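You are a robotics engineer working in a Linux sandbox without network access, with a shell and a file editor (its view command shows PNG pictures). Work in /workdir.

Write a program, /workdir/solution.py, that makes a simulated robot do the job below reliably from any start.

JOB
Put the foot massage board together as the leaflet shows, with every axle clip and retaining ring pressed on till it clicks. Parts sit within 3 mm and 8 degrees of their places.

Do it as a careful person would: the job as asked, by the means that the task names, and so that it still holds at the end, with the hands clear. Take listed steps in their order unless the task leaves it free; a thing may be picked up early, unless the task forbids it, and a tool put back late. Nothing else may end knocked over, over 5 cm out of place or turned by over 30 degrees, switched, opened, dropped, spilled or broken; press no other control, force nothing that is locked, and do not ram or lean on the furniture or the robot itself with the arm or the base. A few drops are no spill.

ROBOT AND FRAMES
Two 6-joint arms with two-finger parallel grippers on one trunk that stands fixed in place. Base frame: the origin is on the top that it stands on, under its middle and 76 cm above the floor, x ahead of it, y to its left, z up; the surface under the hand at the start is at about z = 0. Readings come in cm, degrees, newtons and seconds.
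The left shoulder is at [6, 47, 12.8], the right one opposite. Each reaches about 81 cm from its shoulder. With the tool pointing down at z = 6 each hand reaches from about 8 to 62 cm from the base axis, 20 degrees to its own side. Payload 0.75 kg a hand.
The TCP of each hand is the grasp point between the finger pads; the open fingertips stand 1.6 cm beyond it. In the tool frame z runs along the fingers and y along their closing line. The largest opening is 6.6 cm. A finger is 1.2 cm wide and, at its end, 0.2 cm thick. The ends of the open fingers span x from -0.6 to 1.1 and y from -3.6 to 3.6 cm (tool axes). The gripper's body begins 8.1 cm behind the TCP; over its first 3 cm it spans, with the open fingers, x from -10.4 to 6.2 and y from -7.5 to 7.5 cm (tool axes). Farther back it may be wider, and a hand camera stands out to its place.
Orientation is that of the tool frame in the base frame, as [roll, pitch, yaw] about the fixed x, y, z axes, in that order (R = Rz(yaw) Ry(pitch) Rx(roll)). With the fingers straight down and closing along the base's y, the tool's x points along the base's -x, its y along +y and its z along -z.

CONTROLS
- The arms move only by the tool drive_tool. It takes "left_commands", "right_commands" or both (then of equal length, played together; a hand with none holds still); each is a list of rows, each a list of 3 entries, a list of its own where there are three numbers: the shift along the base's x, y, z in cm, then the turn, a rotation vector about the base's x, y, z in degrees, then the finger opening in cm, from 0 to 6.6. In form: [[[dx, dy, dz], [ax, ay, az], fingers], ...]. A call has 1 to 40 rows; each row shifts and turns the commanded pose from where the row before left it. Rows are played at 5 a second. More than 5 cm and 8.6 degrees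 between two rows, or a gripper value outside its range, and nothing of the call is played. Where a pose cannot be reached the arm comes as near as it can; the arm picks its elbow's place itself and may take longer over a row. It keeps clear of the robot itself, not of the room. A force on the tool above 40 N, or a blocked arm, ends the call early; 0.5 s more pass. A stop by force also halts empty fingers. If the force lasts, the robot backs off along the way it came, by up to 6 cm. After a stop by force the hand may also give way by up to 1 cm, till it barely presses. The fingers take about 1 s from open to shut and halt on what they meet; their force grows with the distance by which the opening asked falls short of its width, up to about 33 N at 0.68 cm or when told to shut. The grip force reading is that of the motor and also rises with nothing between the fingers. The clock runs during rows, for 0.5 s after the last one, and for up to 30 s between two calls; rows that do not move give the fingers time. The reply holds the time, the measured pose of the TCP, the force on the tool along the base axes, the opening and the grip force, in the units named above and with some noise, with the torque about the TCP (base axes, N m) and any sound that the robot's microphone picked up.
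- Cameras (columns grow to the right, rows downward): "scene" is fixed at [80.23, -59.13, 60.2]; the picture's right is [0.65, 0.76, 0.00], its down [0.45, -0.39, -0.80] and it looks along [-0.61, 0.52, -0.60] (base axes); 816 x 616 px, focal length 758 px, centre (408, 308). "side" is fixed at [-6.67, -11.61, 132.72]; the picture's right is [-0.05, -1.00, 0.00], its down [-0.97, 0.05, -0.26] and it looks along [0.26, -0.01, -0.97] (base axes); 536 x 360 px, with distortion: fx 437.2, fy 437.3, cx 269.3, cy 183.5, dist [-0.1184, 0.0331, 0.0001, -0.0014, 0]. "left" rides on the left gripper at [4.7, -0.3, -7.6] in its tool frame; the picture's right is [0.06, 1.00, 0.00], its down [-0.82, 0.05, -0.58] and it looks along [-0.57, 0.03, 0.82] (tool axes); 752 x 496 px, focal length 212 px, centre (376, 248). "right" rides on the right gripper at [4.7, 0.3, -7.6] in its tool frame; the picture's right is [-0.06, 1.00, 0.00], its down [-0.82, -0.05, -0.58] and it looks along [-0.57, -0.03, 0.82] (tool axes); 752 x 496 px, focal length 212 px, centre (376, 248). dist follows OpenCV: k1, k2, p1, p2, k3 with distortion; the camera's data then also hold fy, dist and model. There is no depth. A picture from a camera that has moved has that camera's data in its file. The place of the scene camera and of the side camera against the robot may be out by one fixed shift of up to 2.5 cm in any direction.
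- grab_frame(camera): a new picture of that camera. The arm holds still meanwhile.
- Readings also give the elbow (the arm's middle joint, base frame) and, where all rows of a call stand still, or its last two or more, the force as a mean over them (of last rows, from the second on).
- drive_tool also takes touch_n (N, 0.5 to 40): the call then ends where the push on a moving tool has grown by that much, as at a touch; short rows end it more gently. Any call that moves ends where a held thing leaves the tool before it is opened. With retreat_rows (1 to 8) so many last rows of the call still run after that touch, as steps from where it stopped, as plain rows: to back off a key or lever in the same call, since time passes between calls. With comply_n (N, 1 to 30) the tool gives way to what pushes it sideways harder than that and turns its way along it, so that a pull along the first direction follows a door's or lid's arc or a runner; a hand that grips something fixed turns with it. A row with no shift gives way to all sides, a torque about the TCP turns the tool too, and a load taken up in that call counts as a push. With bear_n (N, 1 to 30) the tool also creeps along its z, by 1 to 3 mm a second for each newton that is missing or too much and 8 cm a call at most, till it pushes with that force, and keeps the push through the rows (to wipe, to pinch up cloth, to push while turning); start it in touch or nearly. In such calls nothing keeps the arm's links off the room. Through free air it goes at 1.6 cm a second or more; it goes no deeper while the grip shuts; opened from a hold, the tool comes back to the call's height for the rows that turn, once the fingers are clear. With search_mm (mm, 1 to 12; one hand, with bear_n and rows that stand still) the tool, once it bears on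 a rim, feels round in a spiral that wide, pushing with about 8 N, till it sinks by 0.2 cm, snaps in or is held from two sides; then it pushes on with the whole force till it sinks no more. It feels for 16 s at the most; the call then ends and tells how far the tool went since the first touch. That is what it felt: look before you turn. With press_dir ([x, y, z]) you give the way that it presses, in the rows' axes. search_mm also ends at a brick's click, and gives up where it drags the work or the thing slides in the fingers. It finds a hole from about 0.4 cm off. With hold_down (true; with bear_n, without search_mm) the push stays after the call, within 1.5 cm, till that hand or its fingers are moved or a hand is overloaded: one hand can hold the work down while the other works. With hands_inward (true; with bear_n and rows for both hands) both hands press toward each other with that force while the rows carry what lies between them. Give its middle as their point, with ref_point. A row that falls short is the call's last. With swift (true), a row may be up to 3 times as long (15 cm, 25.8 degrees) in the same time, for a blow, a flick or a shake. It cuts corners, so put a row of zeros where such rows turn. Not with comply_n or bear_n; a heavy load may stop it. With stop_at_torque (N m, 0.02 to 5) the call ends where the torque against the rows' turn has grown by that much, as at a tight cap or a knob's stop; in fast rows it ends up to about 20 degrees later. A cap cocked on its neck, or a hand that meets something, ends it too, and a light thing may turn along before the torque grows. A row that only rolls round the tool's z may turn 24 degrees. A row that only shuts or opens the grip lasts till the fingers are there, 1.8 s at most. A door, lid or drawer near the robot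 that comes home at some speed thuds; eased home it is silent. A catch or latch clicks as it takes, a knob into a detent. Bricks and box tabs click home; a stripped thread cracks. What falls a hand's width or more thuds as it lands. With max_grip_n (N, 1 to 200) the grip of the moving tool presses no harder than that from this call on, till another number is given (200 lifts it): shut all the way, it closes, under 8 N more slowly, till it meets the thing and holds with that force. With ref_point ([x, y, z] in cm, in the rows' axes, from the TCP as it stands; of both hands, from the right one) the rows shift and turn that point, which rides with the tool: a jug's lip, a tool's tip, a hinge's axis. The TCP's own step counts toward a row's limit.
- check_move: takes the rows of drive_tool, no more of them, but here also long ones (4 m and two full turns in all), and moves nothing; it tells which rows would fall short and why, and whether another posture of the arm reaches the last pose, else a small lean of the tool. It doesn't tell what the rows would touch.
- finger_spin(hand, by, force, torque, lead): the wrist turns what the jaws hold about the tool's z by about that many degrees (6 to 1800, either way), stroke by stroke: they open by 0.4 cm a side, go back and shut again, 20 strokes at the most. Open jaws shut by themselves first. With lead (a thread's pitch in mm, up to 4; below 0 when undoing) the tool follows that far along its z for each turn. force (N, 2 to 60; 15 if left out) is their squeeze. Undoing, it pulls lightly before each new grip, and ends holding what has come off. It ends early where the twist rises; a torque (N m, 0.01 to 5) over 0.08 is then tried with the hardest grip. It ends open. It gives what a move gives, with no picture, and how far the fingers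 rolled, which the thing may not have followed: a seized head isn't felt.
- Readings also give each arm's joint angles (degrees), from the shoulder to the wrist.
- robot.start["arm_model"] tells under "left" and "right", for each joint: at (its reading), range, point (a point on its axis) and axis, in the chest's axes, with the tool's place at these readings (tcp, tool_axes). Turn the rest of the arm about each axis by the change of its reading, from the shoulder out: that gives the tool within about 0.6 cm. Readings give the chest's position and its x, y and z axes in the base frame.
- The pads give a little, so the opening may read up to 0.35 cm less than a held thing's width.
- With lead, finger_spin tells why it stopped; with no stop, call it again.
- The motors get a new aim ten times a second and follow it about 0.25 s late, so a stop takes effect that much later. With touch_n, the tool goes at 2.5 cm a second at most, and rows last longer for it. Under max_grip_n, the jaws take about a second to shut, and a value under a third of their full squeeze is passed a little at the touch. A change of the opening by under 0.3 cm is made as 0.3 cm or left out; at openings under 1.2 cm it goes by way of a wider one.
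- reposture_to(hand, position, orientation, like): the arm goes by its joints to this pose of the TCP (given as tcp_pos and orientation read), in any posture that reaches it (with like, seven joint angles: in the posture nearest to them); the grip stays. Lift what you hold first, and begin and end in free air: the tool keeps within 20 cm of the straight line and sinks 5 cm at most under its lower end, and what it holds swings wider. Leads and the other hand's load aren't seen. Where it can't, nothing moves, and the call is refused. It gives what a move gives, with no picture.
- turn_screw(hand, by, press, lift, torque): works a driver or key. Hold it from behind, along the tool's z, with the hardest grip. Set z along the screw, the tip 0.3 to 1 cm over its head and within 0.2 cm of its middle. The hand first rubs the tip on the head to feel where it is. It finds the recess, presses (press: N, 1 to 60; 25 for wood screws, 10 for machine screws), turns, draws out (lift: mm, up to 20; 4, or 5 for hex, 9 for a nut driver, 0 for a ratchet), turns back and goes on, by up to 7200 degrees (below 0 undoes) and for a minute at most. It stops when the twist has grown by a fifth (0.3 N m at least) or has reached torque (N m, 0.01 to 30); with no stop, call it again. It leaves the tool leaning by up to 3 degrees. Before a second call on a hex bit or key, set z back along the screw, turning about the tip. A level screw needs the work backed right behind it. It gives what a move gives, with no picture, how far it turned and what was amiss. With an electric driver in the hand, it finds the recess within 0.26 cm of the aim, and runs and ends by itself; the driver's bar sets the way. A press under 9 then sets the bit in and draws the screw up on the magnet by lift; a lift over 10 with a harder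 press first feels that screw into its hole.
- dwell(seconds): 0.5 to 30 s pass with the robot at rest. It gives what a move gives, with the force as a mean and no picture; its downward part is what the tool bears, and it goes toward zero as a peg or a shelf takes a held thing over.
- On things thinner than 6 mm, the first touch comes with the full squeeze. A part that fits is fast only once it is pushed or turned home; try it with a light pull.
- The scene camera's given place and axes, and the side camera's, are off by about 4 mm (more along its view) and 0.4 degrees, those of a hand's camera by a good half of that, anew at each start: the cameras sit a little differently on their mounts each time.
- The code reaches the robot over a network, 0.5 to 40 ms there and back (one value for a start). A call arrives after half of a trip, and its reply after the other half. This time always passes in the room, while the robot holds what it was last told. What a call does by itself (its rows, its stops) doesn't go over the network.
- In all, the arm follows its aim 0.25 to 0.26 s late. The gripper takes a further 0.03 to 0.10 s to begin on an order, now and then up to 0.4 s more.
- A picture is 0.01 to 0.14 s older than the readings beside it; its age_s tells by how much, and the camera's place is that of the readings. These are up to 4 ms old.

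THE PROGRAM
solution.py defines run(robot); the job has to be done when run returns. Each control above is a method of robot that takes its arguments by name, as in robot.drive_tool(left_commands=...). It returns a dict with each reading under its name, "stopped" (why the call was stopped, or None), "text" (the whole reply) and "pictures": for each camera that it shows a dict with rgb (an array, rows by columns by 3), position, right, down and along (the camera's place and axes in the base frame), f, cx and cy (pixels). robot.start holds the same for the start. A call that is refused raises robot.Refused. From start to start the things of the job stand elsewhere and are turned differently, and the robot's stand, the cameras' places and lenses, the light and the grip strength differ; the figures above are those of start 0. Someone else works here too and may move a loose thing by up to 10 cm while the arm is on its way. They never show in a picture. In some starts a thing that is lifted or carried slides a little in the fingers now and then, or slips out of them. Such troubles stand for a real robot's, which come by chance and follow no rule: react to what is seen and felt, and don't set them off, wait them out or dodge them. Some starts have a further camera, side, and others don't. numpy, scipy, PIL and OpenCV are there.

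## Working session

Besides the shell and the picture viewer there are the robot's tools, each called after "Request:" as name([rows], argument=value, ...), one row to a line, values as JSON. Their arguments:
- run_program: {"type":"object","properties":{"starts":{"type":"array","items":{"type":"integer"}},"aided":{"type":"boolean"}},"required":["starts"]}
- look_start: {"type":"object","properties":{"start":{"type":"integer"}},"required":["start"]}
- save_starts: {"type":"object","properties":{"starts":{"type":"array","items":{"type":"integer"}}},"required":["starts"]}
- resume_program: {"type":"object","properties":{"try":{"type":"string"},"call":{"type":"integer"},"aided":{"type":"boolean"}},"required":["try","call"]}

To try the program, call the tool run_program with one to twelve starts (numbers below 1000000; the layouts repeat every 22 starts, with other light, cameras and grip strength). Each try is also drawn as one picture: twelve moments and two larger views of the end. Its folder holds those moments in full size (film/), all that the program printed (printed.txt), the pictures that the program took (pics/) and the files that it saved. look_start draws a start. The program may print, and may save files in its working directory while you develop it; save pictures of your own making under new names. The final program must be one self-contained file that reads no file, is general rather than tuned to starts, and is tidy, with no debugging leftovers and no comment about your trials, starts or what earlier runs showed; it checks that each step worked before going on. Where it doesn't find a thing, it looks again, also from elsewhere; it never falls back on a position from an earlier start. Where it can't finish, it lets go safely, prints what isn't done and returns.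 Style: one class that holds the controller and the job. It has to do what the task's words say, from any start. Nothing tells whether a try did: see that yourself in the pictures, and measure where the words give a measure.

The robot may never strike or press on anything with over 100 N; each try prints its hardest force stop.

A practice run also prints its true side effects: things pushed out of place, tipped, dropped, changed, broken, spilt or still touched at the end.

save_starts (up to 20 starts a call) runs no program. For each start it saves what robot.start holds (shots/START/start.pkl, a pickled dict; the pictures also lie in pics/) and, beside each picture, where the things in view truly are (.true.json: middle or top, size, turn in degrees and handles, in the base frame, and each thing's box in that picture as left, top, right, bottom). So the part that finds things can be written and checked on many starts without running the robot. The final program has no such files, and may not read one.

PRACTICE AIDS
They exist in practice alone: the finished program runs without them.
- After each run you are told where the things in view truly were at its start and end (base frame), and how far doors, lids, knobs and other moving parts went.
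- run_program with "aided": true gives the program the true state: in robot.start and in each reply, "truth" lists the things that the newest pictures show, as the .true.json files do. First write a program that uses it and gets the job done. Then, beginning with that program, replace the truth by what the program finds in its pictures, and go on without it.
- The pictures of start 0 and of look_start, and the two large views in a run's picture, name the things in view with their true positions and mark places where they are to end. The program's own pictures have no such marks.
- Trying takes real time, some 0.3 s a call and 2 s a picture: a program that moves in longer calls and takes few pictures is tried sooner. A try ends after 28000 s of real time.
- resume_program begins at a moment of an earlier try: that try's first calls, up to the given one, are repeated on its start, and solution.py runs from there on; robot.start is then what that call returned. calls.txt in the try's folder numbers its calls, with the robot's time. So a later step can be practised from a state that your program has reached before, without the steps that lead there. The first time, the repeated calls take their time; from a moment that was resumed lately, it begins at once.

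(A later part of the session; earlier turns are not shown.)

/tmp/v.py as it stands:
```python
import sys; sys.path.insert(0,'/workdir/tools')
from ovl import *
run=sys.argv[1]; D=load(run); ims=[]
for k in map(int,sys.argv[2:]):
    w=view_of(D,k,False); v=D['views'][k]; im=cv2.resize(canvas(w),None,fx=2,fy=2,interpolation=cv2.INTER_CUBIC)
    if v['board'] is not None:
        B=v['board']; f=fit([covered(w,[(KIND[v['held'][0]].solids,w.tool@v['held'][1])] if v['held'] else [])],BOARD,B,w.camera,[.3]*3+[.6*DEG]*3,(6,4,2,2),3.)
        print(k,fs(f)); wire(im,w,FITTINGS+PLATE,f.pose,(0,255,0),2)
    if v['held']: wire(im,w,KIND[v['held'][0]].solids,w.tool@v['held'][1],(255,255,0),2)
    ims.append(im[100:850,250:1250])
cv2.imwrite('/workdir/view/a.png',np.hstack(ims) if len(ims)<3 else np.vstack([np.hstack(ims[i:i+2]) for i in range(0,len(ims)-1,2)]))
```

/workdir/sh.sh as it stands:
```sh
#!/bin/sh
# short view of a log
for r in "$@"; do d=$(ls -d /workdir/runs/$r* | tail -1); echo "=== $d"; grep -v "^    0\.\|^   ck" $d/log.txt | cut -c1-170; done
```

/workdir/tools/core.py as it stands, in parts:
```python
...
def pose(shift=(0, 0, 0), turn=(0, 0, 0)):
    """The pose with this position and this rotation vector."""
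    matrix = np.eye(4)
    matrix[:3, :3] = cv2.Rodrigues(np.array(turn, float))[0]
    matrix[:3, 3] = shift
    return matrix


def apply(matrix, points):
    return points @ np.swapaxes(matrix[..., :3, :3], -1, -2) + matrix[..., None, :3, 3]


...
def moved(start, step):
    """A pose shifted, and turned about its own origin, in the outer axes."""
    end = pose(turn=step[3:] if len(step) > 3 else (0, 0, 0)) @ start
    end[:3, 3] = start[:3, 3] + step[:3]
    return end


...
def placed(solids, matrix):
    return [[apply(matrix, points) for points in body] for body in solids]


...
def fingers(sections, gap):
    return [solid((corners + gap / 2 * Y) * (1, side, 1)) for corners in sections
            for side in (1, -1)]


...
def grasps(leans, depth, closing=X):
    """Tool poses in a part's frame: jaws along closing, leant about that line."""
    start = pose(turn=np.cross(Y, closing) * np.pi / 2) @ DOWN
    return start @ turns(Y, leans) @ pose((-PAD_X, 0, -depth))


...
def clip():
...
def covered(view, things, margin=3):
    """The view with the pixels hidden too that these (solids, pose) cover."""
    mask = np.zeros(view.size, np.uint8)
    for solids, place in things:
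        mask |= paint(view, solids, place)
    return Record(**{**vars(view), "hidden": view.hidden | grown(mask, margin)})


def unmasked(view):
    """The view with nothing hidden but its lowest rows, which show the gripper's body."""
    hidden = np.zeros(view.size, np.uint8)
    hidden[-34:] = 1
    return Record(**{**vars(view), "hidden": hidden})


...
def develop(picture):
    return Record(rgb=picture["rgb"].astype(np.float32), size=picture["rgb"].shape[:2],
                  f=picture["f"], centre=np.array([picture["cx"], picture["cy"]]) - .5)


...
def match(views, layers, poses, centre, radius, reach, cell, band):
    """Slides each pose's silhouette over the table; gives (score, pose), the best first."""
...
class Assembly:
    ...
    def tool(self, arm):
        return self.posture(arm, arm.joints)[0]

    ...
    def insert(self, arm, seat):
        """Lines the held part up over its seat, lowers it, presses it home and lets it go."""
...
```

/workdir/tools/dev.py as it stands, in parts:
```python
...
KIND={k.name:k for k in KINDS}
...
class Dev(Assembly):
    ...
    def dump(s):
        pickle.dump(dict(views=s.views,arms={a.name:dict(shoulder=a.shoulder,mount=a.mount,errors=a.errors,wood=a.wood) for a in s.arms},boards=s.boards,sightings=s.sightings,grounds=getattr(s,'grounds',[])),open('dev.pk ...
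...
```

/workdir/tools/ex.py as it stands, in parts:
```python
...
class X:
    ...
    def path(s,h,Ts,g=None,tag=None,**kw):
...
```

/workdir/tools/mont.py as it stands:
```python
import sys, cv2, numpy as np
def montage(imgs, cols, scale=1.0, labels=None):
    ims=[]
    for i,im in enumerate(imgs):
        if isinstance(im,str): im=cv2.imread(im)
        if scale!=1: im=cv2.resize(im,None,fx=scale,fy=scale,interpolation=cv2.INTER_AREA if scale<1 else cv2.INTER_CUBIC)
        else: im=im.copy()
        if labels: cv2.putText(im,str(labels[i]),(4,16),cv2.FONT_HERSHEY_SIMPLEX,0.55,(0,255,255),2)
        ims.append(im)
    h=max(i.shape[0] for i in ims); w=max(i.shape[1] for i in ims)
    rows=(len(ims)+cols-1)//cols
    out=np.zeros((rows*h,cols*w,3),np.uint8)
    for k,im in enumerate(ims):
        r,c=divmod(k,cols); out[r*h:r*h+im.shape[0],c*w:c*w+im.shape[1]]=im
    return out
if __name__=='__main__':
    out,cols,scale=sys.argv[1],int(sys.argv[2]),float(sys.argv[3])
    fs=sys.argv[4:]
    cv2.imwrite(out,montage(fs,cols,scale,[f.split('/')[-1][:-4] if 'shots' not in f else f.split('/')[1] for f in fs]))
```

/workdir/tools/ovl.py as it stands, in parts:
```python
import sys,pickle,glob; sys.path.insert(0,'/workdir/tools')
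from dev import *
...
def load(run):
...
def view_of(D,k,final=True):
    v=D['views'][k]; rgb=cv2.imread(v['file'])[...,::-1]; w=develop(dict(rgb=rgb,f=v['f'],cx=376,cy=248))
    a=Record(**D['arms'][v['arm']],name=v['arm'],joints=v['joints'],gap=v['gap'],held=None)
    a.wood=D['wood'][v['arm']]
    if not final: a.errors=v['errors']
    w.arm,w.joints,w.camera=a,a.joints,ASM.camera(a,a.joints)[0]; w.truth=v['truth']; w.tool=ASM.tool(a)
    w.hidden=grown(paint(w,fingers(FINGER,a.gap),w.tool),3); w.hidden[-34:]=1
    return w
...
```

```bash
cd /workdir && awk '($1>=362 && $1<=370) || ($1>=416 && $1<=421) || ($1>=469 && $1<=474)|| ($1>=523 && $1<=528)' runs/024_start119/trace.txt | cut -c1-210 | sed 's/q \[[^]]*\]//'; python - <<'E'
import sys; sys.path.insert(0,'tools')
from ovl import *
D=load('024_start119')
for k,v in enumerate(D['views']):
    if v['tag']=='pick' and 350<v['n']<530: print(k,v['n'],[ (t['centre'],t['yaw'],t['tilt']) for t in v['truth'] if 'clip' in t['name'] and t['centre'][2]>3],[ (t['centre'],t['yaw']) for t in v['truth'] if 'board' in t['name']])
E
python /tmp/v.py 024_start119 49 50 52 54
```

```text
362 r rows 2 sum [ 0.01 -0.02 -0.45] [-0.05  0.05  0.  ] 4.0 pos [37.48, -7.76, 6.38] F [0.5, 1.4, 4.5]  gap 4.0
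363 r rows 2 sum [ 0.02 -0.01 -0.41] [-0.01  0.01 -0.01] 4.0 pos [37.49, -7.74, 5.97] F [0.9, 1.7, 5.0]  gap 4.0
364 r rows 2 sum [ 0.08 -0.04 -0.4 ] [ 0.    0.   -0.08] 4.0 pos [37.57, -7.78, 5.53] F [0.4, 1.4, 3.7]  gap 4.0
365 r rows 2 sum [-0.18  0.16 -0.4 ] [0.  0.  0.3] 4.0 pos [37.51, -7.85, 5.09] F [1.4, 1.9, 5.5]  gap 4.0
366 r rows 6 sum [0.23 0.15 1.19] [ 1.04 -0.66 -0.18] 0.0 pos [37.48, -7.89, 5.1] F [-3.1, -5.3, -0.4]  gap 3.58
367 r rows 3 sum [-0.03 -0.04  0.01] [-0.03  0.1  -0.  ] 4.5 pos [37.45, -7.89, 5.12] F [-4.0, -5.1, -2.5]  gap 4.48
368 r rows 3 sum [-0.03 -0.    0.02] [-0.12  0.07 -0.  ] 5.4 pos [37.43, -7.92, 5.14] F [-4.4, -5.6, -1.7]  gap 5.38
369 r rows 7 sum [-0.13 -0.04  5.22] [ 0.79 -0.65 -0.16] 5.4 pos [37.48, -7.91, 8.95] F [0.3, 1.3, -6.4]  gap 5.38
370 r rows 24 sum [ -9.68 -39.66  16.45] [-5.85  4.17 73.01] 5.4 pos [28.35, -47.19, 27.74] F [8.7, 1.1, 5.1]  gap 5.38
416 r rows 2 sum [ 0.06  0.02 -0.4 ] [ 0.03 -0.03 -0.01] 4.0 pos [37.51, -8.02, 5.7] F [0.9, 0.9, 4.7]  gap 3.98
417 r rows 2 sum [ 0.16 -0.07 -0.4 ] [ 0.07  0.04 -0.23] 4.0 pos [37.64, -8.04, 5.27] F [-0.9, -0.6, 3.6]  gap 3.98
418 r rows 2 sum [-0.2   0.14 -0.14] [-0.01 -0.01  0.39] 4.0 pos [37.59, -7.99, 5.15] F [1.1, 0.9, 4.6]  gap 3.98
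419 r rows 6 sum [0.3  0.12 1.15] [ 0.86 -0.92 -0.2 ] 0.0 pos [37.57, -7.96, 5.15] F [-3.4, -3.5, -1.8]  gap 3.53
420 r rows 3 sum [-0.02  0.03  0.  ] [0.07 0.12 0.02] 4.4 pos [37.57, -7.95, 5.16] F [-1.9, -2.3, -1.9]  gap 4.42
421 r rows 3 sum [-0.    0.01  0.01] [0. 0. 0.] 5.3 pos [37.58, -7.94, 5.18] F [-1.6, -3.3, -1.1]  gap 5.33
469 r rows 2 sum [ 0.13 -0.21 -0.4 ] [-0.07  0.06 -0.25] 4.0 pos [37.44, -7.73, 5.57] F [0.3, 1.7, 4.4]  gap 4.0
470 r rows 2 sum [ 0.1  -0.01 -0.4 ] [ 0.04 -0.02 -0.08] 4.0 pos [37.52, -7.81, 5.15] F [0.1, 1.9, 5.3]  gap 4.0
471 r rows 2 sum [0.3  0.42 0.32] [ 0.72 -0.56  0.03] 4.0 pos [37.64, -7.7, 5.0] F [-9.2, -10.9, 0.3]  gap 4.0
472 r rows 6 sum [-0.12 -0.13  0.77] [ 0.27 -0.31 -0.  ] 0.0 pos [37.51, -7.64, 5.0] F [-0.3, 0.5, 0.3]  gap 3.46
473 r rows 3 sum [-0.13  0.06 -0.  ] [-0.05  0.19  0.  ] 4.4 pos [37.56, -7.74, 5.02] F [-1.2, -1.0, -1.2]  gap 4.35
474 r rows 3 sum [ 0.05 -0.1   0.02] [-0.12  0.07 -0.1 ] 5.2 pos [37.54, -7.79, 5.04] F [-4.1, -4.6, -3.5]  gap 5.26
523 l rows 2 sum [-0.03  0.02 -0.4 ] [ 0.01  0.05 -0.03] 4.0 pos [37.39, -7.67, 6.53] F [2.7, -5.1, 5.0]  gap 3.98
524 l rows 2 sum [-0.08  0.08 -0.52] [ 0.17  0.13 -0.04] 4.0 pos [37.36, -7.61, 6.0] F [2.7, -4.6, 5.2]  gap 3.98
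525 l rows 2 sum [-0.03  0.01 -0.35] [ 0.05  0.04 -0.06] 4.0 pos [37.33, -7.55, 5.63] F [3.3, -5.8, 5.4]  gap 3.98
526 l rows 6 sum [ 0.16 -0.17  1.53] [-1.06 -0.74  0.08] 0.0 pos [37.29, -7.45, 5.92] F [-11.5, 17.7, -3.3]  gap 2.97
527 l rows 8 sum [-0.13  0.11  6.83] [-0.72 -0.51 -0.12] 0.0 pos [37.35, -7.43, 10.63] F [-1.5, 3.8, -7.4]  gap 2.97
77 358 [([37.5, -7.8, 4.4], 16.0, 0), ([40.5, -18.0, 4.4], 16.0, 0)] [([29.4, -15.6, 2.4], -164.0), ([57.2, -8.8, 13.3], -92.0)]
96 410 [([37.5, -7.8, 4.4], 16.0, 0), ([40.5, -18.0, 4.4], 16.0, 0)] [([29.4, -15.6, 2.4], -164.0), ([57.2, -8.8, 13.3], -92.0)]
115 463 [([37.5, -7.8, 4.4], 16.0, 0), ([40.5, -18.0, 4.4], 16.0, 0)] [([29.4, -15.6, 2.4], -164.0), ([57.2, -8.8, 13.3], -92.0)]
134 517 [([37.5, -7.7, 4.4], 16.0, 0), ([40.5, -17.9, 4.4], 16.0, 0)] [([29.4, -15.6, 2.4], -164.0)]
135 528 [([37.6, -7.7, 9.4], 17.0, 0), ([40.5, -18.0, 4.4], 16.0, 0)] [([29.4, -15.6, 2.4], -164.0)]
49 0.75 n97 h-0.28 [-0.09 -0.09  0.04] [-0.17  0.07  0.07]
50 0.92 n76 h-0.22 [0.09 0.15 0.19] [-0.07 -0.51 -0.59]
52 1.00 n31 h0.00 [0.   0.   0.01] [-0.    0.03 -0.01]
54 0.72 n430 h-0.25 [ 0.02  0.05 -0.02] [ 0.06 -0.06 -0.06]
```

View /workdir/view/a.png

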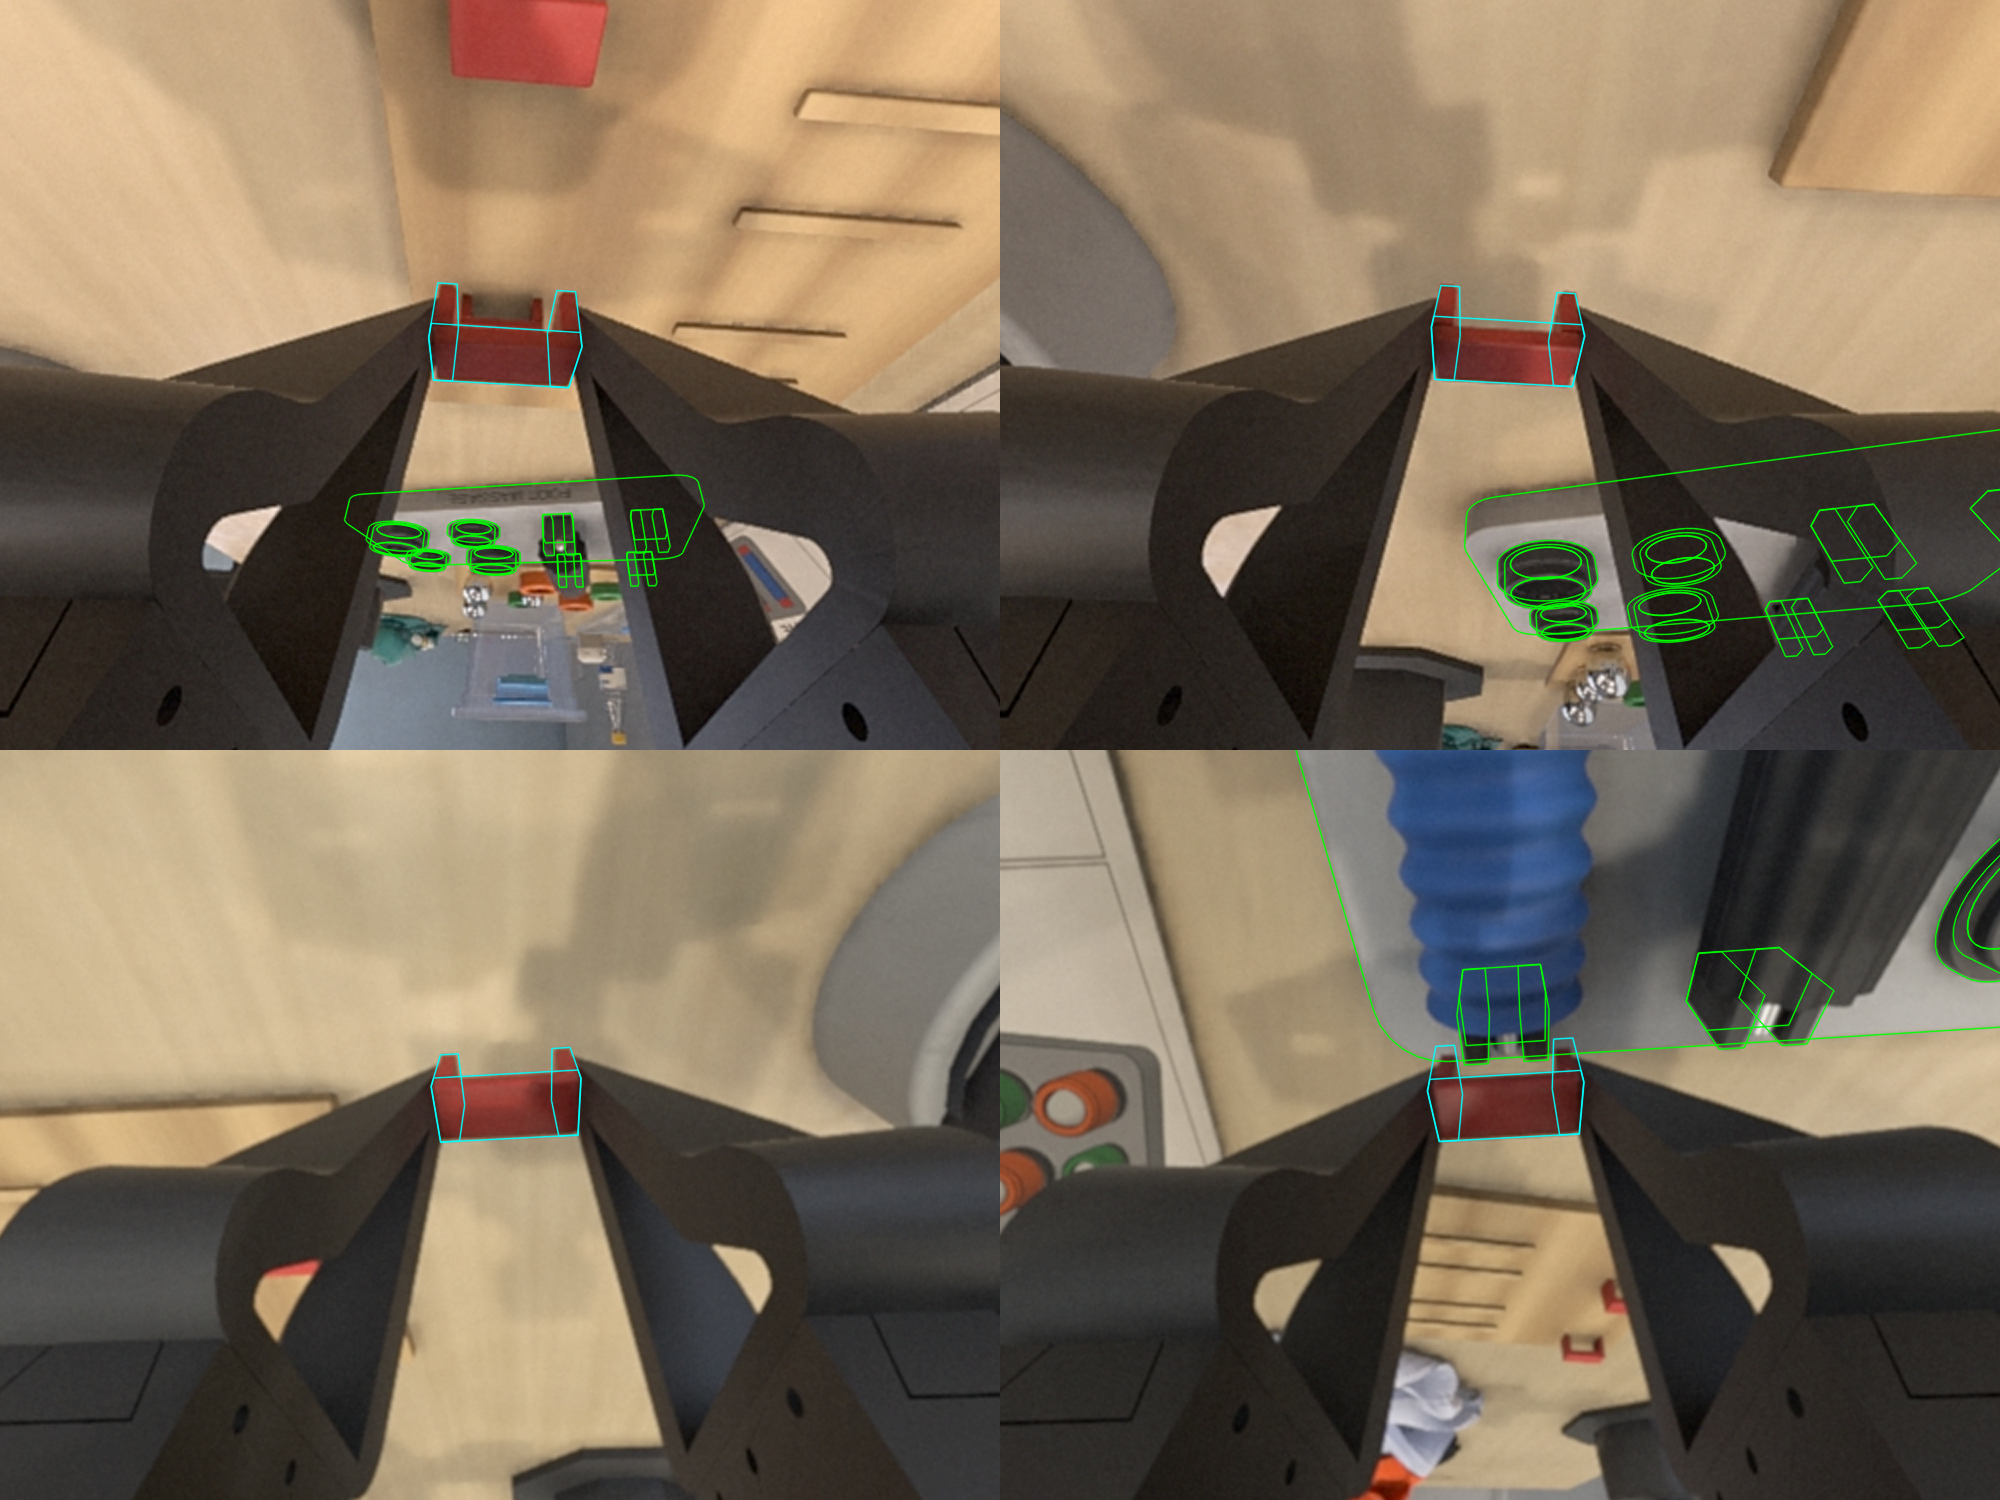

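```bash
cd /workdir && cat > /tmp/g.py <<'E'
import sys; sys.path.insert(0,'/workdir/tools')
from ovl import *
import os
G=[]
for d in sorted(glob.glob('/workdir/runs/02[34]_*')):
  run=os.path.basename(d); D=load(run); cur=None
  for k,v in enumerate(D['views']):
    if not v['held'] or 'ball' in v['held'][0]:
        cur=None; continue
    if v['tag']=='extra': continue
    kind=KIND[v['held'][0]]
    if cur is None or v['tag']=='pick':
        cur=dict(run=run,kind=kind.name,kin=v['held'][1],views=[],true=[],tilts=[]); G.append(cur)
    w=view_of(D,k,False); grip=v['held'][1]
    cur['views'].append(dict(k=k,tag=v['tag'],rgb=w.rgb.astype(np.uint8),camera=inv(w.tool)@w.camera,gap=v['gap'],f=w.f,board=inv(w.tool)@v['board'],mounted=v['mounted'],loose=[(n,inv(w.tool)@p) for n,p in v['loose']],grip=grip,wood=w.arm.wood))
    if v['tag']!='insert' or not v['truth']: continue
    T=v['truth']; b=[t for t in T if t['name']=='massage board']; c=[t for t in T if t['name']==kind.name]
    if not b or not c: continue
    things=[(KIND[n].solids,v['board']@KIND[n].seats[i]) for n,i in v['mounted']]
    f=fit([covered(w,[(kind.solids,w.tool@grip)]+things)],BOARD,v['board'],w.camera,[.3]*3+[.6*DEG]*3,(6,4,2,2),3.)
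    if f.score<.62: continue
    B=pose((*b[0]['centre'][:2],0),b[0]['yaw']*DEG*Z)
    p,t=min(((apply(inv(w.tool)@f.pose@inv(B),np.array(t['centre']))[0],t) for t in c),key=lambda p:norm(p[0]-grip[:3,3]))
    if norm(p-grip[:3,3])>1.5: continue
    cur['true'].append(p); cur['tilts'].append(((inv(w.tool)@f.pose)[:3,2],t['tilt']))
G=[g for g in G if g['true']]
pickle.dump(G,open('/tmp/grasps.pkl','wb')); print(len(G))
E
python /tmp/g.py; cat > /tmp/g2.py <<'E'
import sys; sys.path.insert(0,'/workdir/tools')
from ovl import *
from collections import defaultdict
G=pickle.load(open('/tmp/grasps.pkl','rb'))
def tilterr(g,grip): return np.mean([abs(np.arccos(np.clip(up@grip[:3,2],-1,1))/DEG-t) for up,t in g['tilts']])
def report(name,est,kinds=('red','orange','green','blue','dark')):
    S=defaultdict(list)
    for g in G:
        c=KIND[g['kind']].colour
        if c not in kinds: continue
        grip=est(g); up=g['tilts'][0][0]; e=np.mean(g['true'],0)-grip[:3,3]; h=np.cross(Y,up); h/=norm(h)
        S[c].append(np.r_[e@h,e[1],e@up,tilterr(g,grip) if c not in('blue','dark') else 0])
    print(name)
    for c,a in S.items(): a=np.array(a); print('  %-7s'%c,len(a),'mean',a.mean(0),'sd',a.std(0),'max',abs(a).max(0))
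    return S
if __name__=='__main__':
    report('kinematic',lambda g:g['kin']); report('as run (before last fit)',lambda g:g['views'][-1]['grip'])
E
python /tmp/g2.py
```

```text
179
kinematic
  blue    18 mean [-0.03 -0.    0.07  0.  ] sd [0.08 0.04 0.11 0.  ] max [0.24 0.1  0.41 0.  ]
  dark    18 mean [-0.09  0.    0.15  0.  ] sd [0.06 0.05 0.13 0.  ] max [0.19 0.12 0.52 0.  ]
  red     73 mean [-0.02  0.01  0.11  0.62] sd [0.07 0.05 0.11 0.61] max [0.16 0.12 0.62 3.95]
  orange  35 mean [-0.06 -0.    0.12  0.68] sd [0.08 0.04 0.16 0.45] max [0.3  0.09 0.56 2.37]
  green   35 mean [-0.09 -0.    0.18  0.73] sd [0.12 0.04 0.19 0.52] max [0.68 0.09 1.12 2.82]
as run (before last fit)
  blue    18 mean [-0.01 -0.01  0.05  0.  ] sd [0.05 0.04 0.04 0.  ] max [0.09 0.09 0.15 0.  ]
  dark    18 mean [-0.03 -0.01  0.02  0.  ] sd [0.03 0.04 0.05 0.  ] max [0.1  0.11 0.15 0.  ]
  red     73 mean [0.02 0.   0.04 1.05] sd [0.09 0.05 0.07 1.28] max [0.31 0.1  0.18 9.79]
  orange  35 mean [ 0.01  0.   -0.01  0.57] sd [0.05 0.04 0.05 0.42] max [0.1  0.09 0.12 2.13]
  green   35 mean [-0.03  0.01  0.02  0.53] sd [0.05 0.05 0.04 0.31] max [0.13 0.1  0.12 1.76]
```

```bash
cd /workdir && cat > /tmp/g3.py <<'E'
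import sys; sys.path.insert(0,'/tmp')
from g2 import *
def mk(g,v,mask=True):
    k=KIND[g['kind']]
    w=develop(dict(rgb=v['rgb'],f=v['f'],cx=376,cy=248)); w.camera=v['camera']; w=unmasked(w)
    if k.colour=='dark': return covered(w,[(fingers(FINGER,v['gap']),np.eye(4))])
    th=[(KIND[n].solids,v['board']@KIND[n].seats[i]) for n,i in v['mounted'] if 'ball' in n or mask and KIND[n].colour==k.colour]
    if mask: th+=[(KIND[n].solids,p) for n,p in v['loose'] if KIND[n].colour==k.colour]
    return covered(w,th,1)
def one(g,v,guess,spread,reaches,halo=.2,mask=True):
    k=KIND[g['kind']]; w=v.setdefault('w%d'%mask,None) or mk(g,v,mask); v['w%d'%mask]=w
    jaws=np.array([(-9,-1,-9),(9,1,9)])*(1,v['gap']/2+PAD_GIVE,1)+guess[1,3]*Y
    looks=[[p.clip(*jaws) for p in body] for body in placed(k.looks,guess)]
    f=fit([w],[(k.colour,looks)],np.eye(4),pose(guess[:3,3]),np.r_[spread[:3],np.array(spread[3:])*DEG],reaches,halo=halo)
    f.grip=f.pose@guess; return f
if __name__=='__main__':
    for g in G:
        e=np.mean(g['true'],0)-g['kin'][:3,3]
        if norm(e)>.42 or (tilterr(g,g['kin'])>2.2 and 'roller' not in g['kind']): print(g['run'],g['kind'],g['views'][0]['k'],e,'%.1f'%tilterr(g,g['kin']),[np.round(t-g['kin'][:3,3],2) for t in g['true']])
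    for sp,h in (((.15,.05,.2,1,1,1),.2),((.15,.05,.2,.4,.4,.4),.2),((.05,.05,.2,.4,.4,.4),.2),((.15,.05,.2,.4,.4,.4),.05),((.15,.05,.2,.4,.4,.4),.5)):
        for i in (0,-1):
            report('anch %s %s view %d'%(sp,h,i),lambda g:one(g,g['views'][i],g['kin'],sp,(10,7,4,3,2,2),h).grip,('red',))
E
python /tmp/g3.py
```

```text
023_start21 large retaining ring 120 [-0.09 -0.02 -0.14] 2.4 [array([-0.06, -0.06, -0.15]), array([-0.11,  0.02, -0.12])]
023_start4 fluted roller 55 [ 0.19  0.06 -0.52] 86.8 [array([ 0.2 ,  0.05, -0.53]), array([ 0.19,  0.07, -0.52])]
023_start4 axle clip 78 [-0.1  -0.03  0.08] 2.9 [array([-0.12, -0.01,  0.08]), array([-0.09, -0.06,  0.08])]
024_start112 axle clip 59 [-0.17 -0.04 -0.47] 0.3 [array([-0.19, -0.  , -0.48]), array([-0.16, -0.08, -0.46]), array([-0.14, -0.07, -0.48]), array([-0.17, -0.01, -0.44])]
024_start119 axle clip 135 [-0.03  0.08 -0.44] 3.9 [array([-0.01,  0.06, -0.46]), array([-0.06,  0.1 , -0.42])]
024_start119 large retaining ring 174 [ 0.29  0.04 -0.32] 0.5 [array([ 0.29,  0.04, -0.28]), array([ 0.3 ,  0.03, -0.37])]
024_start119 small retaining ring 205 [ 0.48 -0.01 -1.22] 2.8 [array([ 0.5 , -0.04, -1.19]), array([ 0.47,  0.01, -1.25])]
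024_start127 axle clip 44 [-0.18 -0.05 -0.6 ] 1.2 [array([-0.18, -0.04, -0.63]), array([-0.18, -0.07, -0.57])]
024_start127 axle clip 64 [-0.09 -0.03 -0.02] 2.4 [array([-0.13, -0.07, -0.02]), array([-0.05,  0.  , -0.02])]
024_start3 large retaining ring 87 [0.24 0.02 0.51] 0.5 [array([0.22, 0.01, 0.53]), array([0.26, 0.03, 0.49])]
anch (0.15, 0.05, 0.2, 1, 1, 1) 0.2 view 0
  red     73 mean [0.04 0.   0.   0.61] sd [0.07 0.04 0.07 0.5 ] max [0.23 0.1  0.22 3.54]
anch (0.15, 0.05, 0.2, 1, 1, 1) 0.2 view -1
  red     73 mean [0.01 0.   0.05 0.78] sd [0.09 0.05 0.07 0.67] max [0.28 0.1  0.19 3.53]
anch (0.15, 0.05, 0.2, 0.4, 0.4, 0.4) 0.2 view 0
  red     73 mean [0.04 0.   0.   0.59] sd [0.07 0.04 0.07 0.57] max [0.23 0.1  0.22 3.23]
anch (0.15, 0.05, 0.2, 0.4, 0.4, 0.4) 0.2 view -1
  red     73 mean [0.01 0.   0.06 0.61] sd [0.09 0.05 0.07 0.6 ] max [0.28 0.1  0.21 3.44]
anch (0.05, 0.05, 0.2, 0.4, 0.4, 0.4) 0.2 view 0
  red     73 mean [0.03 0.   0.01 0.59] sd [0.07 0.04 0.06 0.57] max [0.21 0.1  0.19 3.24]
anch (0.05, 0.05, 0.2, 0.4, 0.4, 0.4) 0.2 view -1
  red     73 mean [0.   0.   0.07 0.61] sd [0.08 0.04 0.06 0.61] max [0.27 0.11 0.21 3.43]
anch (0.15, 0.05, 0.2, 0.4, 0.4, 0.4) 0.05 view 0
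  red     73 mean [-0.02  0.    0.09  0.6 ] sd [0.08 0.05 0.06 0.56] max [0.21 0.1  0.2  3.41]
anch (0.15, 0.05, 0.2, 0.4, 0.4, 0.4) 0.05 view -1
  red     73 mean [-0.    0.    0.08  0.6 ] sd [0.07 0.05 0.06 0.59] max [0.21 0.11 0.24 3.27]
anch (0.15, 0.05, 0.2, 0.4, 0.4, 0.4) 0.5 view 0
  red     73 mean [ 0.07  0.   -0.05  0.58] sd [0.08 0.04 0.08 0.58] max [0.32 0.1  0.28 3.23]
anch (0.15, 0.05, 0.2, 0.4, 0.4, 0.4) 0.5 view -1
  red     73 mean [0.01 0.   0.05 0.6 ] sd [0.12 0.05 0.1  0.6 ] max [0.47 0.1  0.29 3.48]
```

```bash
cd /workdir && cat > /tmp/g4.py <<'E'
import sys; sys.path.insert(0,'/tmp')
from g3 import *
rng=np.random.default_rng(0)
R={}
for rot,sh in ((0,0),(0,.6),(8,.2),(15,.3),(30,.3)):
    S=defaultdict(list)
    for g in G:
        c=KIND[g['kind']].colour
        if c in('blue','dark') and rot: continue
        for v in (g['views'][0],g['views'][-1]):
            a=g['kin'].copy(); a[:3,3]=np.mean(g['true'],0)*(1,0,1) if rot or sh else a[:3,3]
            a=moved(a,np.r_[rng.normal()*sh*.3,0,-sh,0,rng.choice([-1,1])*rot*DEG,0])
            n=one(g,v,a,(.15,.05,.2,.5,.5,.5),(10,7,4,3,2,2),.1); f=one(g,v,a,(.4,.05,.4,2,12,2),(16,12,8,5,3,2,2),.1)
            up=g['tilts'][0][0]; h=np.cross(Y,up); h/=norm(h); t=np.mean(g['true'],0)
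            S[c].append((n.score,f.score,(t-n.grip[:3,3])@h,(t-f.grip[:3,3])@h,tilterr(g,n.grip),tilterr(g,f.grip),(t-n.grip[:3,3])@up))
    print('rot',rot,'shift',sh)
    for c,a in S.items():
        a=np.array(a); d=a[:,1]-a[:,0]; R[rot,sh,c]=a
        print('  %-6s near'%c,np.percentile(a[:,0],(2,50)),'gain pct5,50,95,100',np.percentile(d,(5,50,95,100)),'h95 near/far',np.percentile(abs(a[:,2:4]),95,axis=0),'tilt95',np.percentile(a[:,4:6],95,axis=0),'v95 %.2f'%np.percentile(abs(a[:,6]),95))
pickle.dump(R,open('/tmp/R.pkl','wb'))
E
time python /tmp/g4.py; ./sh.sh 024_start127 | grep -B3 -A6 "v44 held"; ./sh.sh 024_start112 | grep -B3 -A14 "v59 held"
```

```text
rot 0 shift 0
  blue   near [0.59 0.64] gain pct5,50,95,100 [-0.04  0.    0.02  0.03] h95 near/far [0.09 0.09] tilt95 [88.94 88.89] v95 0.13
  dark   near [0.51 0.82] gain pct5,50,95,100 [-0.02  0.    0.02  0.05] h95 near/far [0.09 0.09] tilt95 [89.74 89.75] v95 0.15
  red    near [0.7 0.9] gain pct5,50,95,100 [-0.04  0.    0.08  0.21] h95 near/far [0.16 0.15] tilt95 [1.61 3.7 ] v95 0.16
  orange near [0.82 0.92] gain pct5,50,95,100 [-0.03  0.    0.02  0.03] h95 near/far [0.1 0.1] tilt95 [1.29 1.74] v95 0.10
  green  near [0.59 0.86] gain pct5,50,95,100 [-0.02  0.01  0.05  0.12] h95 near/far [0.1 0.1] tilt95 [1.25 1.2 ] v95 0.10
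rot 0 shift 0.6
  blue   near [0.59 0.65] gain pct5,50,95,100 [-0.05 -0.    0.03  0.03] h95 near/far [0.09 0.09] tilt95 [88.95 89.22] v95 0.13
  dark   near [0.49 0.76] gain pct5,50,95,100 [-0.01  0.    0.1   0.28] h95 near/far [0.11 0.09] tilt95 [89.75 89.81] v95 0.25
  red    near [0.69 0.9 ] gain pct5,50,95,100 [-0.05  0.01  0.08  0.52] h95 near/far [0.16 0.16] tilt95 [1.66 4.94] v95 0.16
  orange near [0.82 0.92] gain pct5,50,95,100 [-0.03  0.    0.02  0.06] h95 near/far [0.1 0.1] tilt95 [1.24 1.68] v95 0.10
  green  near [0.58 0.85] gain pct5,50,95,100 [-0.03  0.    0.03  0.9 ] h95 near/far [0.09 0.09] tilt95 [1.27 1.2 ] v95 0.10
rot 8 shift 0.2
  red    near [0.62 0.78] gain pct5,50,95,100 [0.01 0.12 0.22 0.28] h95 near/far [0.18 0.15] tilt95 [8.02 4.11] v95 0.15
  orange near [0.5  0.78] gain pct5,50,95,100 [0.02 0.14 0.27 0.6 ] h95 near/far [0.11 0.1 ] tilt95 [6.35 1.7 ] v95 0.20
  green  near [0.43 0.62] gain pct5,50,95,100 [0.03 0.21 0.36 0.45] h95 near/far [0.14 0.1 ] tilt95 [7.77 1.14] v95 0.25
rot 15 shift 0.3
  red    near [0.53 0.7 ] gain pct5,50,95,100 [0.01 0.19 0.3  0.38] h95 near/far [0.24 0.16] tilt95 [14.97  9.87] v95 0.16
  orange near [0.2  0.37] gain pct5,50,95,100 [0.29 0.55 0.69 0.76] h95 near/far [0.12 0.1 ] tilt95 [14.89  1.58] v95 0.34
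  green  near [0.28 0.45] gain pct5,50,95,100 [0.22 0.4  0.62 0.68] h95 near/far [0.23 0.1 ] tilt95 [15.48  1.44] v95 0.36
rot 30 shift 0.3
  red    near [0.48 0.6 ] gain pct5,50,95,100 [0.11 0.28 0.37 0.42] h95 near/far [0.37 0.2 ] tilt95 [29.96 22.99] v95 0.23
  orange near [0.18 0.31] gain pct5,50,95,100 [-0.01  0.51  0.74  0.78] h95 near/far [0.28 0.23] tilt95 [30.46 49.09] v95 0.51
  green  near [0.19 0.39] gain pct5,50,95,100 [0.01 0.41 0.7  0.74] h95 near/far [0.29 0.14] tilt95 [31.19 39.71] v95 0.42
## axle clip 0 t=267
 pick right [25.46 10.15  1.75] cost 2.32 lean 11 w3.1 call 156
  lower left -0.00 side [0.7 0.1 0.4 0.9 0.8 0.4] push [5 5 4 4 5 5]
  v44 held 0.84 n137 h-0.24 [-0.17 -0.03 -0.5 ] [-1.23  1.04 -0.51] far 0.84 gap 2.98 
 insert right lean 11 call 171
  v45 held 0.93 n154 h-0.18 [-0.   -0.01  0.  ] [0.19 0.21 0.29] far 0.94 gap 2.98 TRUE [0.24 0.49 5.23] yaw 0 tilt 1 ERR red [-0.01  0.01 -0.12]
  v46 held 0.94 n155 h-0.07 [-0.01  0.01  0.01] [-0.26 -1.65 -0.05] far 0.96 gap 2.98 TRUE [-0.13  0.35  1.93] yaw 0 tilt 1 ERR red [-0.   -0.03 -0.07]
  lower left 0.03 side [1.3 0.5 0.1] push [6 1 7]
  bottom TRUE [-0.03  0.07  0.13] yaw 0 tilt 2  ERR red [ 0.04 -0.02 -0.1 ]
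   [call 193] heard: snap
## axle clip 3 t=392
 pick right [20.62 14.6   1.65] cost 3.40 lean 20 w3.1 call 267
  lower left -0.05 side [0.6 0.5 0.3 0.6 0.2 0.7] push [5 4 4 4 4 3]
  v59 held 0.91 n155 h-0.44 [-0.1  -0.03 -0.5 ] [ 0.4  -0.09 -0.08] far 0.95 gap 2.96 
 insert right lean 20 call 280
  v60 held 0.88 n148 h-0.26 [-0.01  0.    0.01] [-0.14 -0.37 -0.13] far 0.88 gap 2.96 TRUE [-0.29 -0.65  5.63] yaw 0 tilt 1 ERR red [-0.08  0.02  0.01]
  v61 held 0.89 n152 h-0.02 [-0.01 -0.    0.01] [-0.76 -2.62 -0.21] far 0.89 gap 2.96 TRUE [ 0.08 -0.22  1.83] yaw -1 tilt 1 ERR red [-0.05 -0.05  0.02]
  lower left 1.12 side [1.3 1.6] push [13 22]
 !! SETBACK the axle clip did not go down into its seat call 288
 insert right lean 17 call 290
  v62 held 0.88 n149 h-0.30 [ 0.05  0.   -0.1 ] [ 0.53  2.61 -0.13] far 0.87 gap 2.96 TRUE [ 0.11 -0.62  4.23] yaw -1 tilt 3 ERR red [-0.07 -0.04  0.09]
  v63 held 0.87 n145 h-0.06 [-0.05 -0.    0.1 ] [-0.02 -2.17  0.05] far 0.86 gap 2.96 TRUE [-0.02 -0.23  1.73] yaw -1 tilt 1 ERR red [-0.04  0.02  0.03]
  lower left 0.08 side [0.7 0.2 0.1 0.2 0.4 0.3] push [ 4  5  5  8 10 14]
  bottom TRUE [0.05 0.08 0.13] yaw -1 tilt 3  ERR red [-0.1  -0.08 -0.02]
   [call 304] heard: snap
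  press [12  3] moved [ 0.01 -0.   -0.07] F [-4.1  0.2 12.5]
## large steel ball 0 t=440
 pick right [ 22.4  -37.71   2.71] cost 0.02 lean 0 w3.6 call 308
real	0m41.297s
user	0m39.537s
sys	0m1.764s
```

```bash
cd /workdir && awk '($1>=165 && $1<=171)' runs/024_start127/trace.txt | cut -c1-210 | sed 's/q \[[^]]*\]//'; awk '($1>=274 && $1<=289)' runs/024_start112/trace.txt | cut -c1-210 | sed 's/q \[[^]]*\]//'; python - <<'E'
import re,glob,numpy as np
np.set_printoptions(suppress=True,precision=2)
for run in ('023','024'):
    d=[]
    for f in glob.glob(f'/workdir/runs/{run}*/trace.txt'):
        prev=None
        for l in open(f):
            m=re.match(r'(\d+) (\w) rows (\d+) sum \[(.*?)\] \[(.*?)\] (\S+) pos \[(.*?)\]',l); pos=np.array(eval(m.group(7))); o=float(m.group(6))
            if prev and prev[0]==m.group(2) and o==0 and 0<prev[1]<6.5: d.append(pos-prev[2])
            prev=(m.group(2),o,pos)
    d=np.array(d); print(run,len(d),np.percentile(d[:,2],(1,10,50,90,99)),np.percentile(np.hypot(d[:,0],d[:,1]),(50,90,99)))
E
```

```text
165 r rows 2 sum [-0.    0.01 -0.4 ] [ 0.01 -0.01 -0.02] 4.0 pos [25.96, 9.11, 4.5] F [1.9, 5.3, 4.5]  gap 3.96
166 r rows 2 sum [-0.03  0.02 -0.4 ] [ 0.01 -0.    0.01] 4.0 pos [25.91, 9.04, 3.87] F [3.1, 6.8, 4.0]  gap 3.96
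167 r rows 2 sum [ 0.03  0.09 -0.4 ] [ 0.12 -0.06  0.07] 4.0 pos [25.99, 9.19, 3.64] F [2.4, 4.9, 4.6]  gap 3.96
168 r rows 2 sum [-0.05 -0.06 -0.36] [-0.09  0.04  0.  ] 4.0 pos [25.91, 9.15, 3.28] F [3.2, 5.3, 4.9]  gap 3.96
169 r rows 6 sum [0.05 0.27 1.49] [ 1.18 -0.6  -0.01] 0.0 pos [25.88, 9.18, 3.7] F [-6.1, -16.4, -2.7]  gap 2.98
170 r rows 7 sum [-0.05 -0.01  6.92] [ 1.12 -0.45  0.54] 0.0 pos [25.75, 9.14, 8.63] F [-1.3, -5.1, -6.7]  gap 2.98
274 r rows 2 sum [ 0.  -0.  -0.4] [0.04 0.08 0.1 ] 4.0 pos [21.01, 13.25, 3.6] F [0.3, 4.4, 4.5]  gap 4.0
275 r rows 2 sum [-0.01 -0.05 -0.51] [-0.13  0.04  0.1 ] 4.0 pos [20.99, 13.17, 2.86] F [1.1, 5.9, 4.0]  gap 4.0
276 r rows 2 sum [ 0.01  0.05 -0.4 ] [ 0.08 -0.01  0.01] 4.0 pos [21.02, 13.22, 2.61] F [0.7, 4.9, 3.9]  gap 4.0
277 r rows 2 sum [-0.02  0.   -0.22] [0.   0.01 0.02] 4.0 pos [21.01, 13.16, 2.34] F [0.6, 4.4, 2.8]  gap 4.0
278 r rows 6 sum [0.02 0.3  1.56] [ 1.26 -0.46  0.02] 0.0 pos [21.0, 13.29, 2.61] F [-4.4, -14.3, -3.1]  gap 2.96
279 r rows 8 sum [0.12 0.11 6.83] [ 1.41 -0.56 -0.38] 0.0 pos [21.01, 13.28, 7.31] F [0.6, -0.7, -6.8]  gap 2.96
281 r rows 25 sum [  4.77 -29.24   1.01] [  -4.31  -12.44 -103.1 ] 0.0 pos [25.74, -15.46, 11.23] F [2.5, 11.4, 0.5]  gap 2.96
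283 r rows 6 sum [ 0.28 -0.34 -4.85] [-0.83  2.53 -0.33] 0.0 pos [26.2, -15.79, 7.45] F [0.3, 1.9, 3.7]  gap 2.96
285 r rows 2 sum [ 0.16  0.27 -0.07] [0.01 2.59 0.29] 0.0 pos [26.2, -15.86, 7.0] F [-4.6, -9.3, -1.0]  gap 2.96
286 r rows 2 sum [ 0.01  0.09 -0.1 ] [-0.09  0.04  0.03] 0.0 pos [26.22, -15.83, 7.0] F [-3.5, -7.0, 1.5]  gap 2.96
287 r rows 2 sum [ 0.02 -0.25 -0.76] [-0.21 -0.06  0.06] 0.0 pos [26.26, -15.65, 6.69] F [-1.7, -0.9, 12.8]  gap 2.96
288 r rows 2 sum [ 0.07 -0.13 -0.39] [-0.03  0.01 -0.13] 0.0 pos [26.26, -15.64, 6.68] F [-6.2, -0.9, 22.0]  gap 2.96
289 r rows 5 sum [-0.01  0.28  0.78] [ 0.96 -0.33  0.12] 0.0 pos [26.26, -15.65, 6.67] F [-4.1, -4.5, 7.2]  gap 2.96
023 117 [-0.2  -0.08 -0.03  0.    0.05] [0.03 0.08 0.16]
024 153 [-0.1  -0.04 -0.01  0.03  0.35] [0.05 0.1  0.23]
```

```bash
cd /workdir && ./sh.sh 024_start112 | sed -n '/## large steel ball 1/,/## large retaining ring 0/p' | head -50; grep -n "robot's body" runs/024_start112/log.txt | head -2 | cut -c1-330;  awk '($1>=430 && $1<=440)' runs/024_start112/trace.txt | cut -c1-210; grep "    0\." runs/024_start112/log.txt | grep ball
```

```text
## large steel ball 1 t=470
 !! SETBACK no large steel ball is in sight and in reach call 335
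stock 7 missing 0 call 375 sightings 65 epochs 2
 pick right [ 22.42 -49.9    2.71] cost 1.72 lean 30 w3.6 call 375
  lower left -0.05 side [0.4 0.8 0.3 1.2 1.  1.3] push [5 6 5 4 5 4]
  v89 held  gap 3.48 
 insert right lean 1 call 388
  v90 held  gap 3.48 TRUE [0.05 0.08 4.  ] yaw -10 tilt 29 ERR steel [ 0.06  0.   -0.12]
  v91 board True 0.77 n270  epochs 2 dmisfit 11.7 
  v91 held  gap 3.48 TRUE [ 0.16 -0.01  1.7 ] yaw -10 tilt 30 ERR steel [ 0.06 -0.02 -0.18]
  lower left 0.06 side [0.3] push [4]
  v92 seated True glint 52 TRUE [-0.05  0.07  0.  ] yaw -11 tilt 25
## small steel ball 0 t=568
 pick right [ 29.76 -43.66   2.3 ] cost 0.02 lean 0 w2.8 call 403
  lower left -0.04 side [0.5 0.4 0.5 0.4 0.6 0.3] push [6 6 5 5 5 5]
  v94 held  gap 2.65 
 insert right lean 0 call 417
  v95 held  gap 2.65 TRUE [0.13 0.11 3.9 ] yaw 16 tilt 1 ERR steel [ 0.12 -0.05 -0.04]
  v96 held  gap 2.65 TRUE [0.04 0.   1.9 ] yaw 16 tilt 0 ERR steel [ 0.11 -0.02 -0.06]
  lower left 0.07 side [0.6] push [4]
  v97 seated True glint 56 TRUE [-0.06 -0.01  0.  ] yaw 17 tilt 15
## small steel ball 1 t=596
 pick right [ 22.18 -43.76   2.3 ] cost 0.02 lean 0 w2.8 call 427
   [call 431] right hand out of reach, approached as far as the arm can: row 3 (row 3: the arm would meet the robot's body; short by 0.5 cm and 0.0 degrees)
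   [call 438] right hand out of reach, approached as far as the arm can: row 1 (row 1: the arm would meet the robot's body; short by 0.3 cm and 0.0 degrees)
   [call 439] right hand out of reach, approached as far as the arm can: row 1 (row 1: the arm would meet the robot's body; short by 0.5 cm and 0.0 degrees)
   [call 440] right hand out of reach, approached as far as the arm can: row 1 (row 1: the arm would meet the robot's body; short by 0.5 cm and 0.0 degrees)
   [call 441] right hand out of reach, approached as far as the arm can: row 1 (row 1: the arm would meet the robot's body; short by 0.4 cm and 0.0 degrees)
   [call 442] right hand out of reach, approached as far as the arm can: row 1 (row 1: the arm would meet the robot's body; short by 0.4 cm and 0.0 degrees)
   [call 443] right hand out of reach, approached as far as the arm can: row 1 (row 1: the arm would meet the robot's body; short by 0.5 cm and 0.0 degrees)
   [call 444] right hand out of reach, approached as far as the arm can: row 1 (row 1: the arm would meet the robot's body; short by 0.4 cm and 0.0 degrees)
  lower left 0.77 side [1.2 0.2 0.6 0.9 0.8 0.8 0.9 0.9 1.2 1.3 1.4 1.5] push [5 5 6 5 6 5 5 6 5 6 5 5]
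 !! SETBACK the fingers did not get down round the small steel ball call 444
stock 5 missing 0 call 484 sightings 85 epochs 2
 pick right [ 22.13 -43.75   2.3 ] cost 0.48 lean 15 w2.8 call 484
  v117 board True 0.92 n253  epochs 2 dmisfit 9.4 
  lower left 0.04 side [0.2 0.4 0.6 1.3 1.1 1. ] push [6 6 6 6 5 5]
  v118 held  gap 2.65 
 insert right lean 0 call 497
  v119 held  gap 2.65 TRUE [-0.08 -0.    3.8 ] yaw -73 tilt 14 ERR steel [-0.08 -0.05 -0.05]
  v120 held  gap 2.65 TRUE [0.11 0.11 1.9 ] yaw -73 tilt 15 ERR steel [-0.04 -0.   -0.05]
  lower left 0.00 side [1.2] push [4]
  v121 seated True glint 54 TRUE [0.12 0.01 0.  ] yaw -75 tilt 19
## large retaining ring 0 t=712
145:   [call 431] right hand out of reach, approached as far as the arm can: row 3 (row 3: the arm would meet the robot's body; short by 0.5 cm and 0.0 degrees)
146:   [call 438] right hand out of reach, approached as far as the arm can: row 1 (row 1: the arm would meet the robot's body; short by 0.3 cm and 0.0 degrees)
431 r rows 4 sum [ 0.01 -0.22 -2.65] [-0.67  0.63  0.66] 3.7 pos [21.18, -44.39, 6.28] F [-0.8, 1.3, 5.9] q [11.0, -27.3, 0.0, 149.5, -1.1, 62.2, -36.2] gap 3.74
432 r rows 2 sum [0.48 0.03 0.02] [-0.08  0.44 -0.23] 3.7 pos [21.14, -44.52, 5.95] F [-7.7, 0.8, -0.1] q [10.7, -25.8, 0.0, 149.4, -1.2, 62.1, -36.3] gap 3.74
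433 r rows 2 sum [-0.49  0.03 -0.75] [-0.12  0.73  0.46] 3.7 pos [21.26, -44.44, 5.57] F [1.7, -0.9, 5.3] q [10.9, -25.0, 0.0, 149.7, -1.2, 60.9, -36.1] gap 3.74
434 r rows 2 sum [-0.11 -0.01 -0.41] [ 0.04 -0.11  0.03] 3.7 pos [21.13, -44.46, 5.23] F [1.0, -1.7, 5.2] q [10.9, -24.8, 0.0, 150.3, -1.2, 60.1, -36.1] gap 3.74
435 r rows 2 sum [ 0.02  0.01 -0.41] [0.01 0.02 0.03] 3.7 pos [21.2, -44.42, 4.85] F [1.9, 1.0, 5.8] q [10.9, -24.0, 0.0, 150.6, -1.2, 58.9, -36.1] gap 3.74
436 r rows 2 sum [-0.04 -0.07 -0.41] [ 0.03 -0.05 -0.22] 3.7 pos [21.1, -44.51, 4.41] F [1.4, 0.9, 5.3] q [10.7, -23.3, 0.0, 151.2, -1.3, 57.7, -36.2] gap 3.74
437 r rows 2 sum [ 0.05  0.1  -0.41] [0.01 0.05 0.31] 3.7 pos [21.14, -44.51, 4.19] F [-0.6, -0.4, 5.5] q [10.7, -23.0, 0.0, 151.5, -1.3, 57.0, -36.2] gap 3.74
438 r rows 2 sum [ 0.01  0.08 -0.41] [0.02 0.02 0.28] 3.7 pos [21.12, -44.51, 4.17] F [0.7, -1.1, 4.8] q [10.7, -23.0, 0.0, 151.5, -1.3, 57.0, -36.2] gap 3.74
439 r rows 2 sum [ 0.03  0.08 -0.41] [0.01 0.04 0.27] 3.7 pos [21.11, -44.52, 4.16] F [1.1, -0.9, 4.9] q [10.7, -23.0, 0.0, 151.5, -1.3, 57.0, -36.2] gap 3.74
440 r rows 2 sum [ 0.04  0.09 -0.41] [0.01 0.05 0.29] 3.7 pos [21.11, -44.51, 4.14] F [0.1, -0.5, 5.8] q [10.7, -22.9, 0.0, 151.6, -1.3, 56.9, -36.2] gap 3.74
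    0.65 small steel ball [ 29.83 -43.75   2.31] up [0. 0. 1.]
    0.58 small steel ball [ 22.3  -43.87   2.3 ] up [-0. -0.  1.]
    0.51 large steel ball [ 22.43 -49.98   2.65] up [ 0. -0.  1.]
    0.50 large steel ball [ 22.4  -37.71   2.71] up [ 0. -0.  1.]
    0.69 small steel ball [ 22.18 -43.76   2.3 ] up [ 0. -0.  1.]
    0.60 small steel ball [ 29.76 -43.66   2.3 ] up [0. 0. 1.]
    0.58 large steel ball [ 22.42 -49.9    2.71] up [-0. -0.  1.]
    0.60 small steel ball [ 22.13 -43.75   2.3 ] up [ 0. -0.  1.]
```

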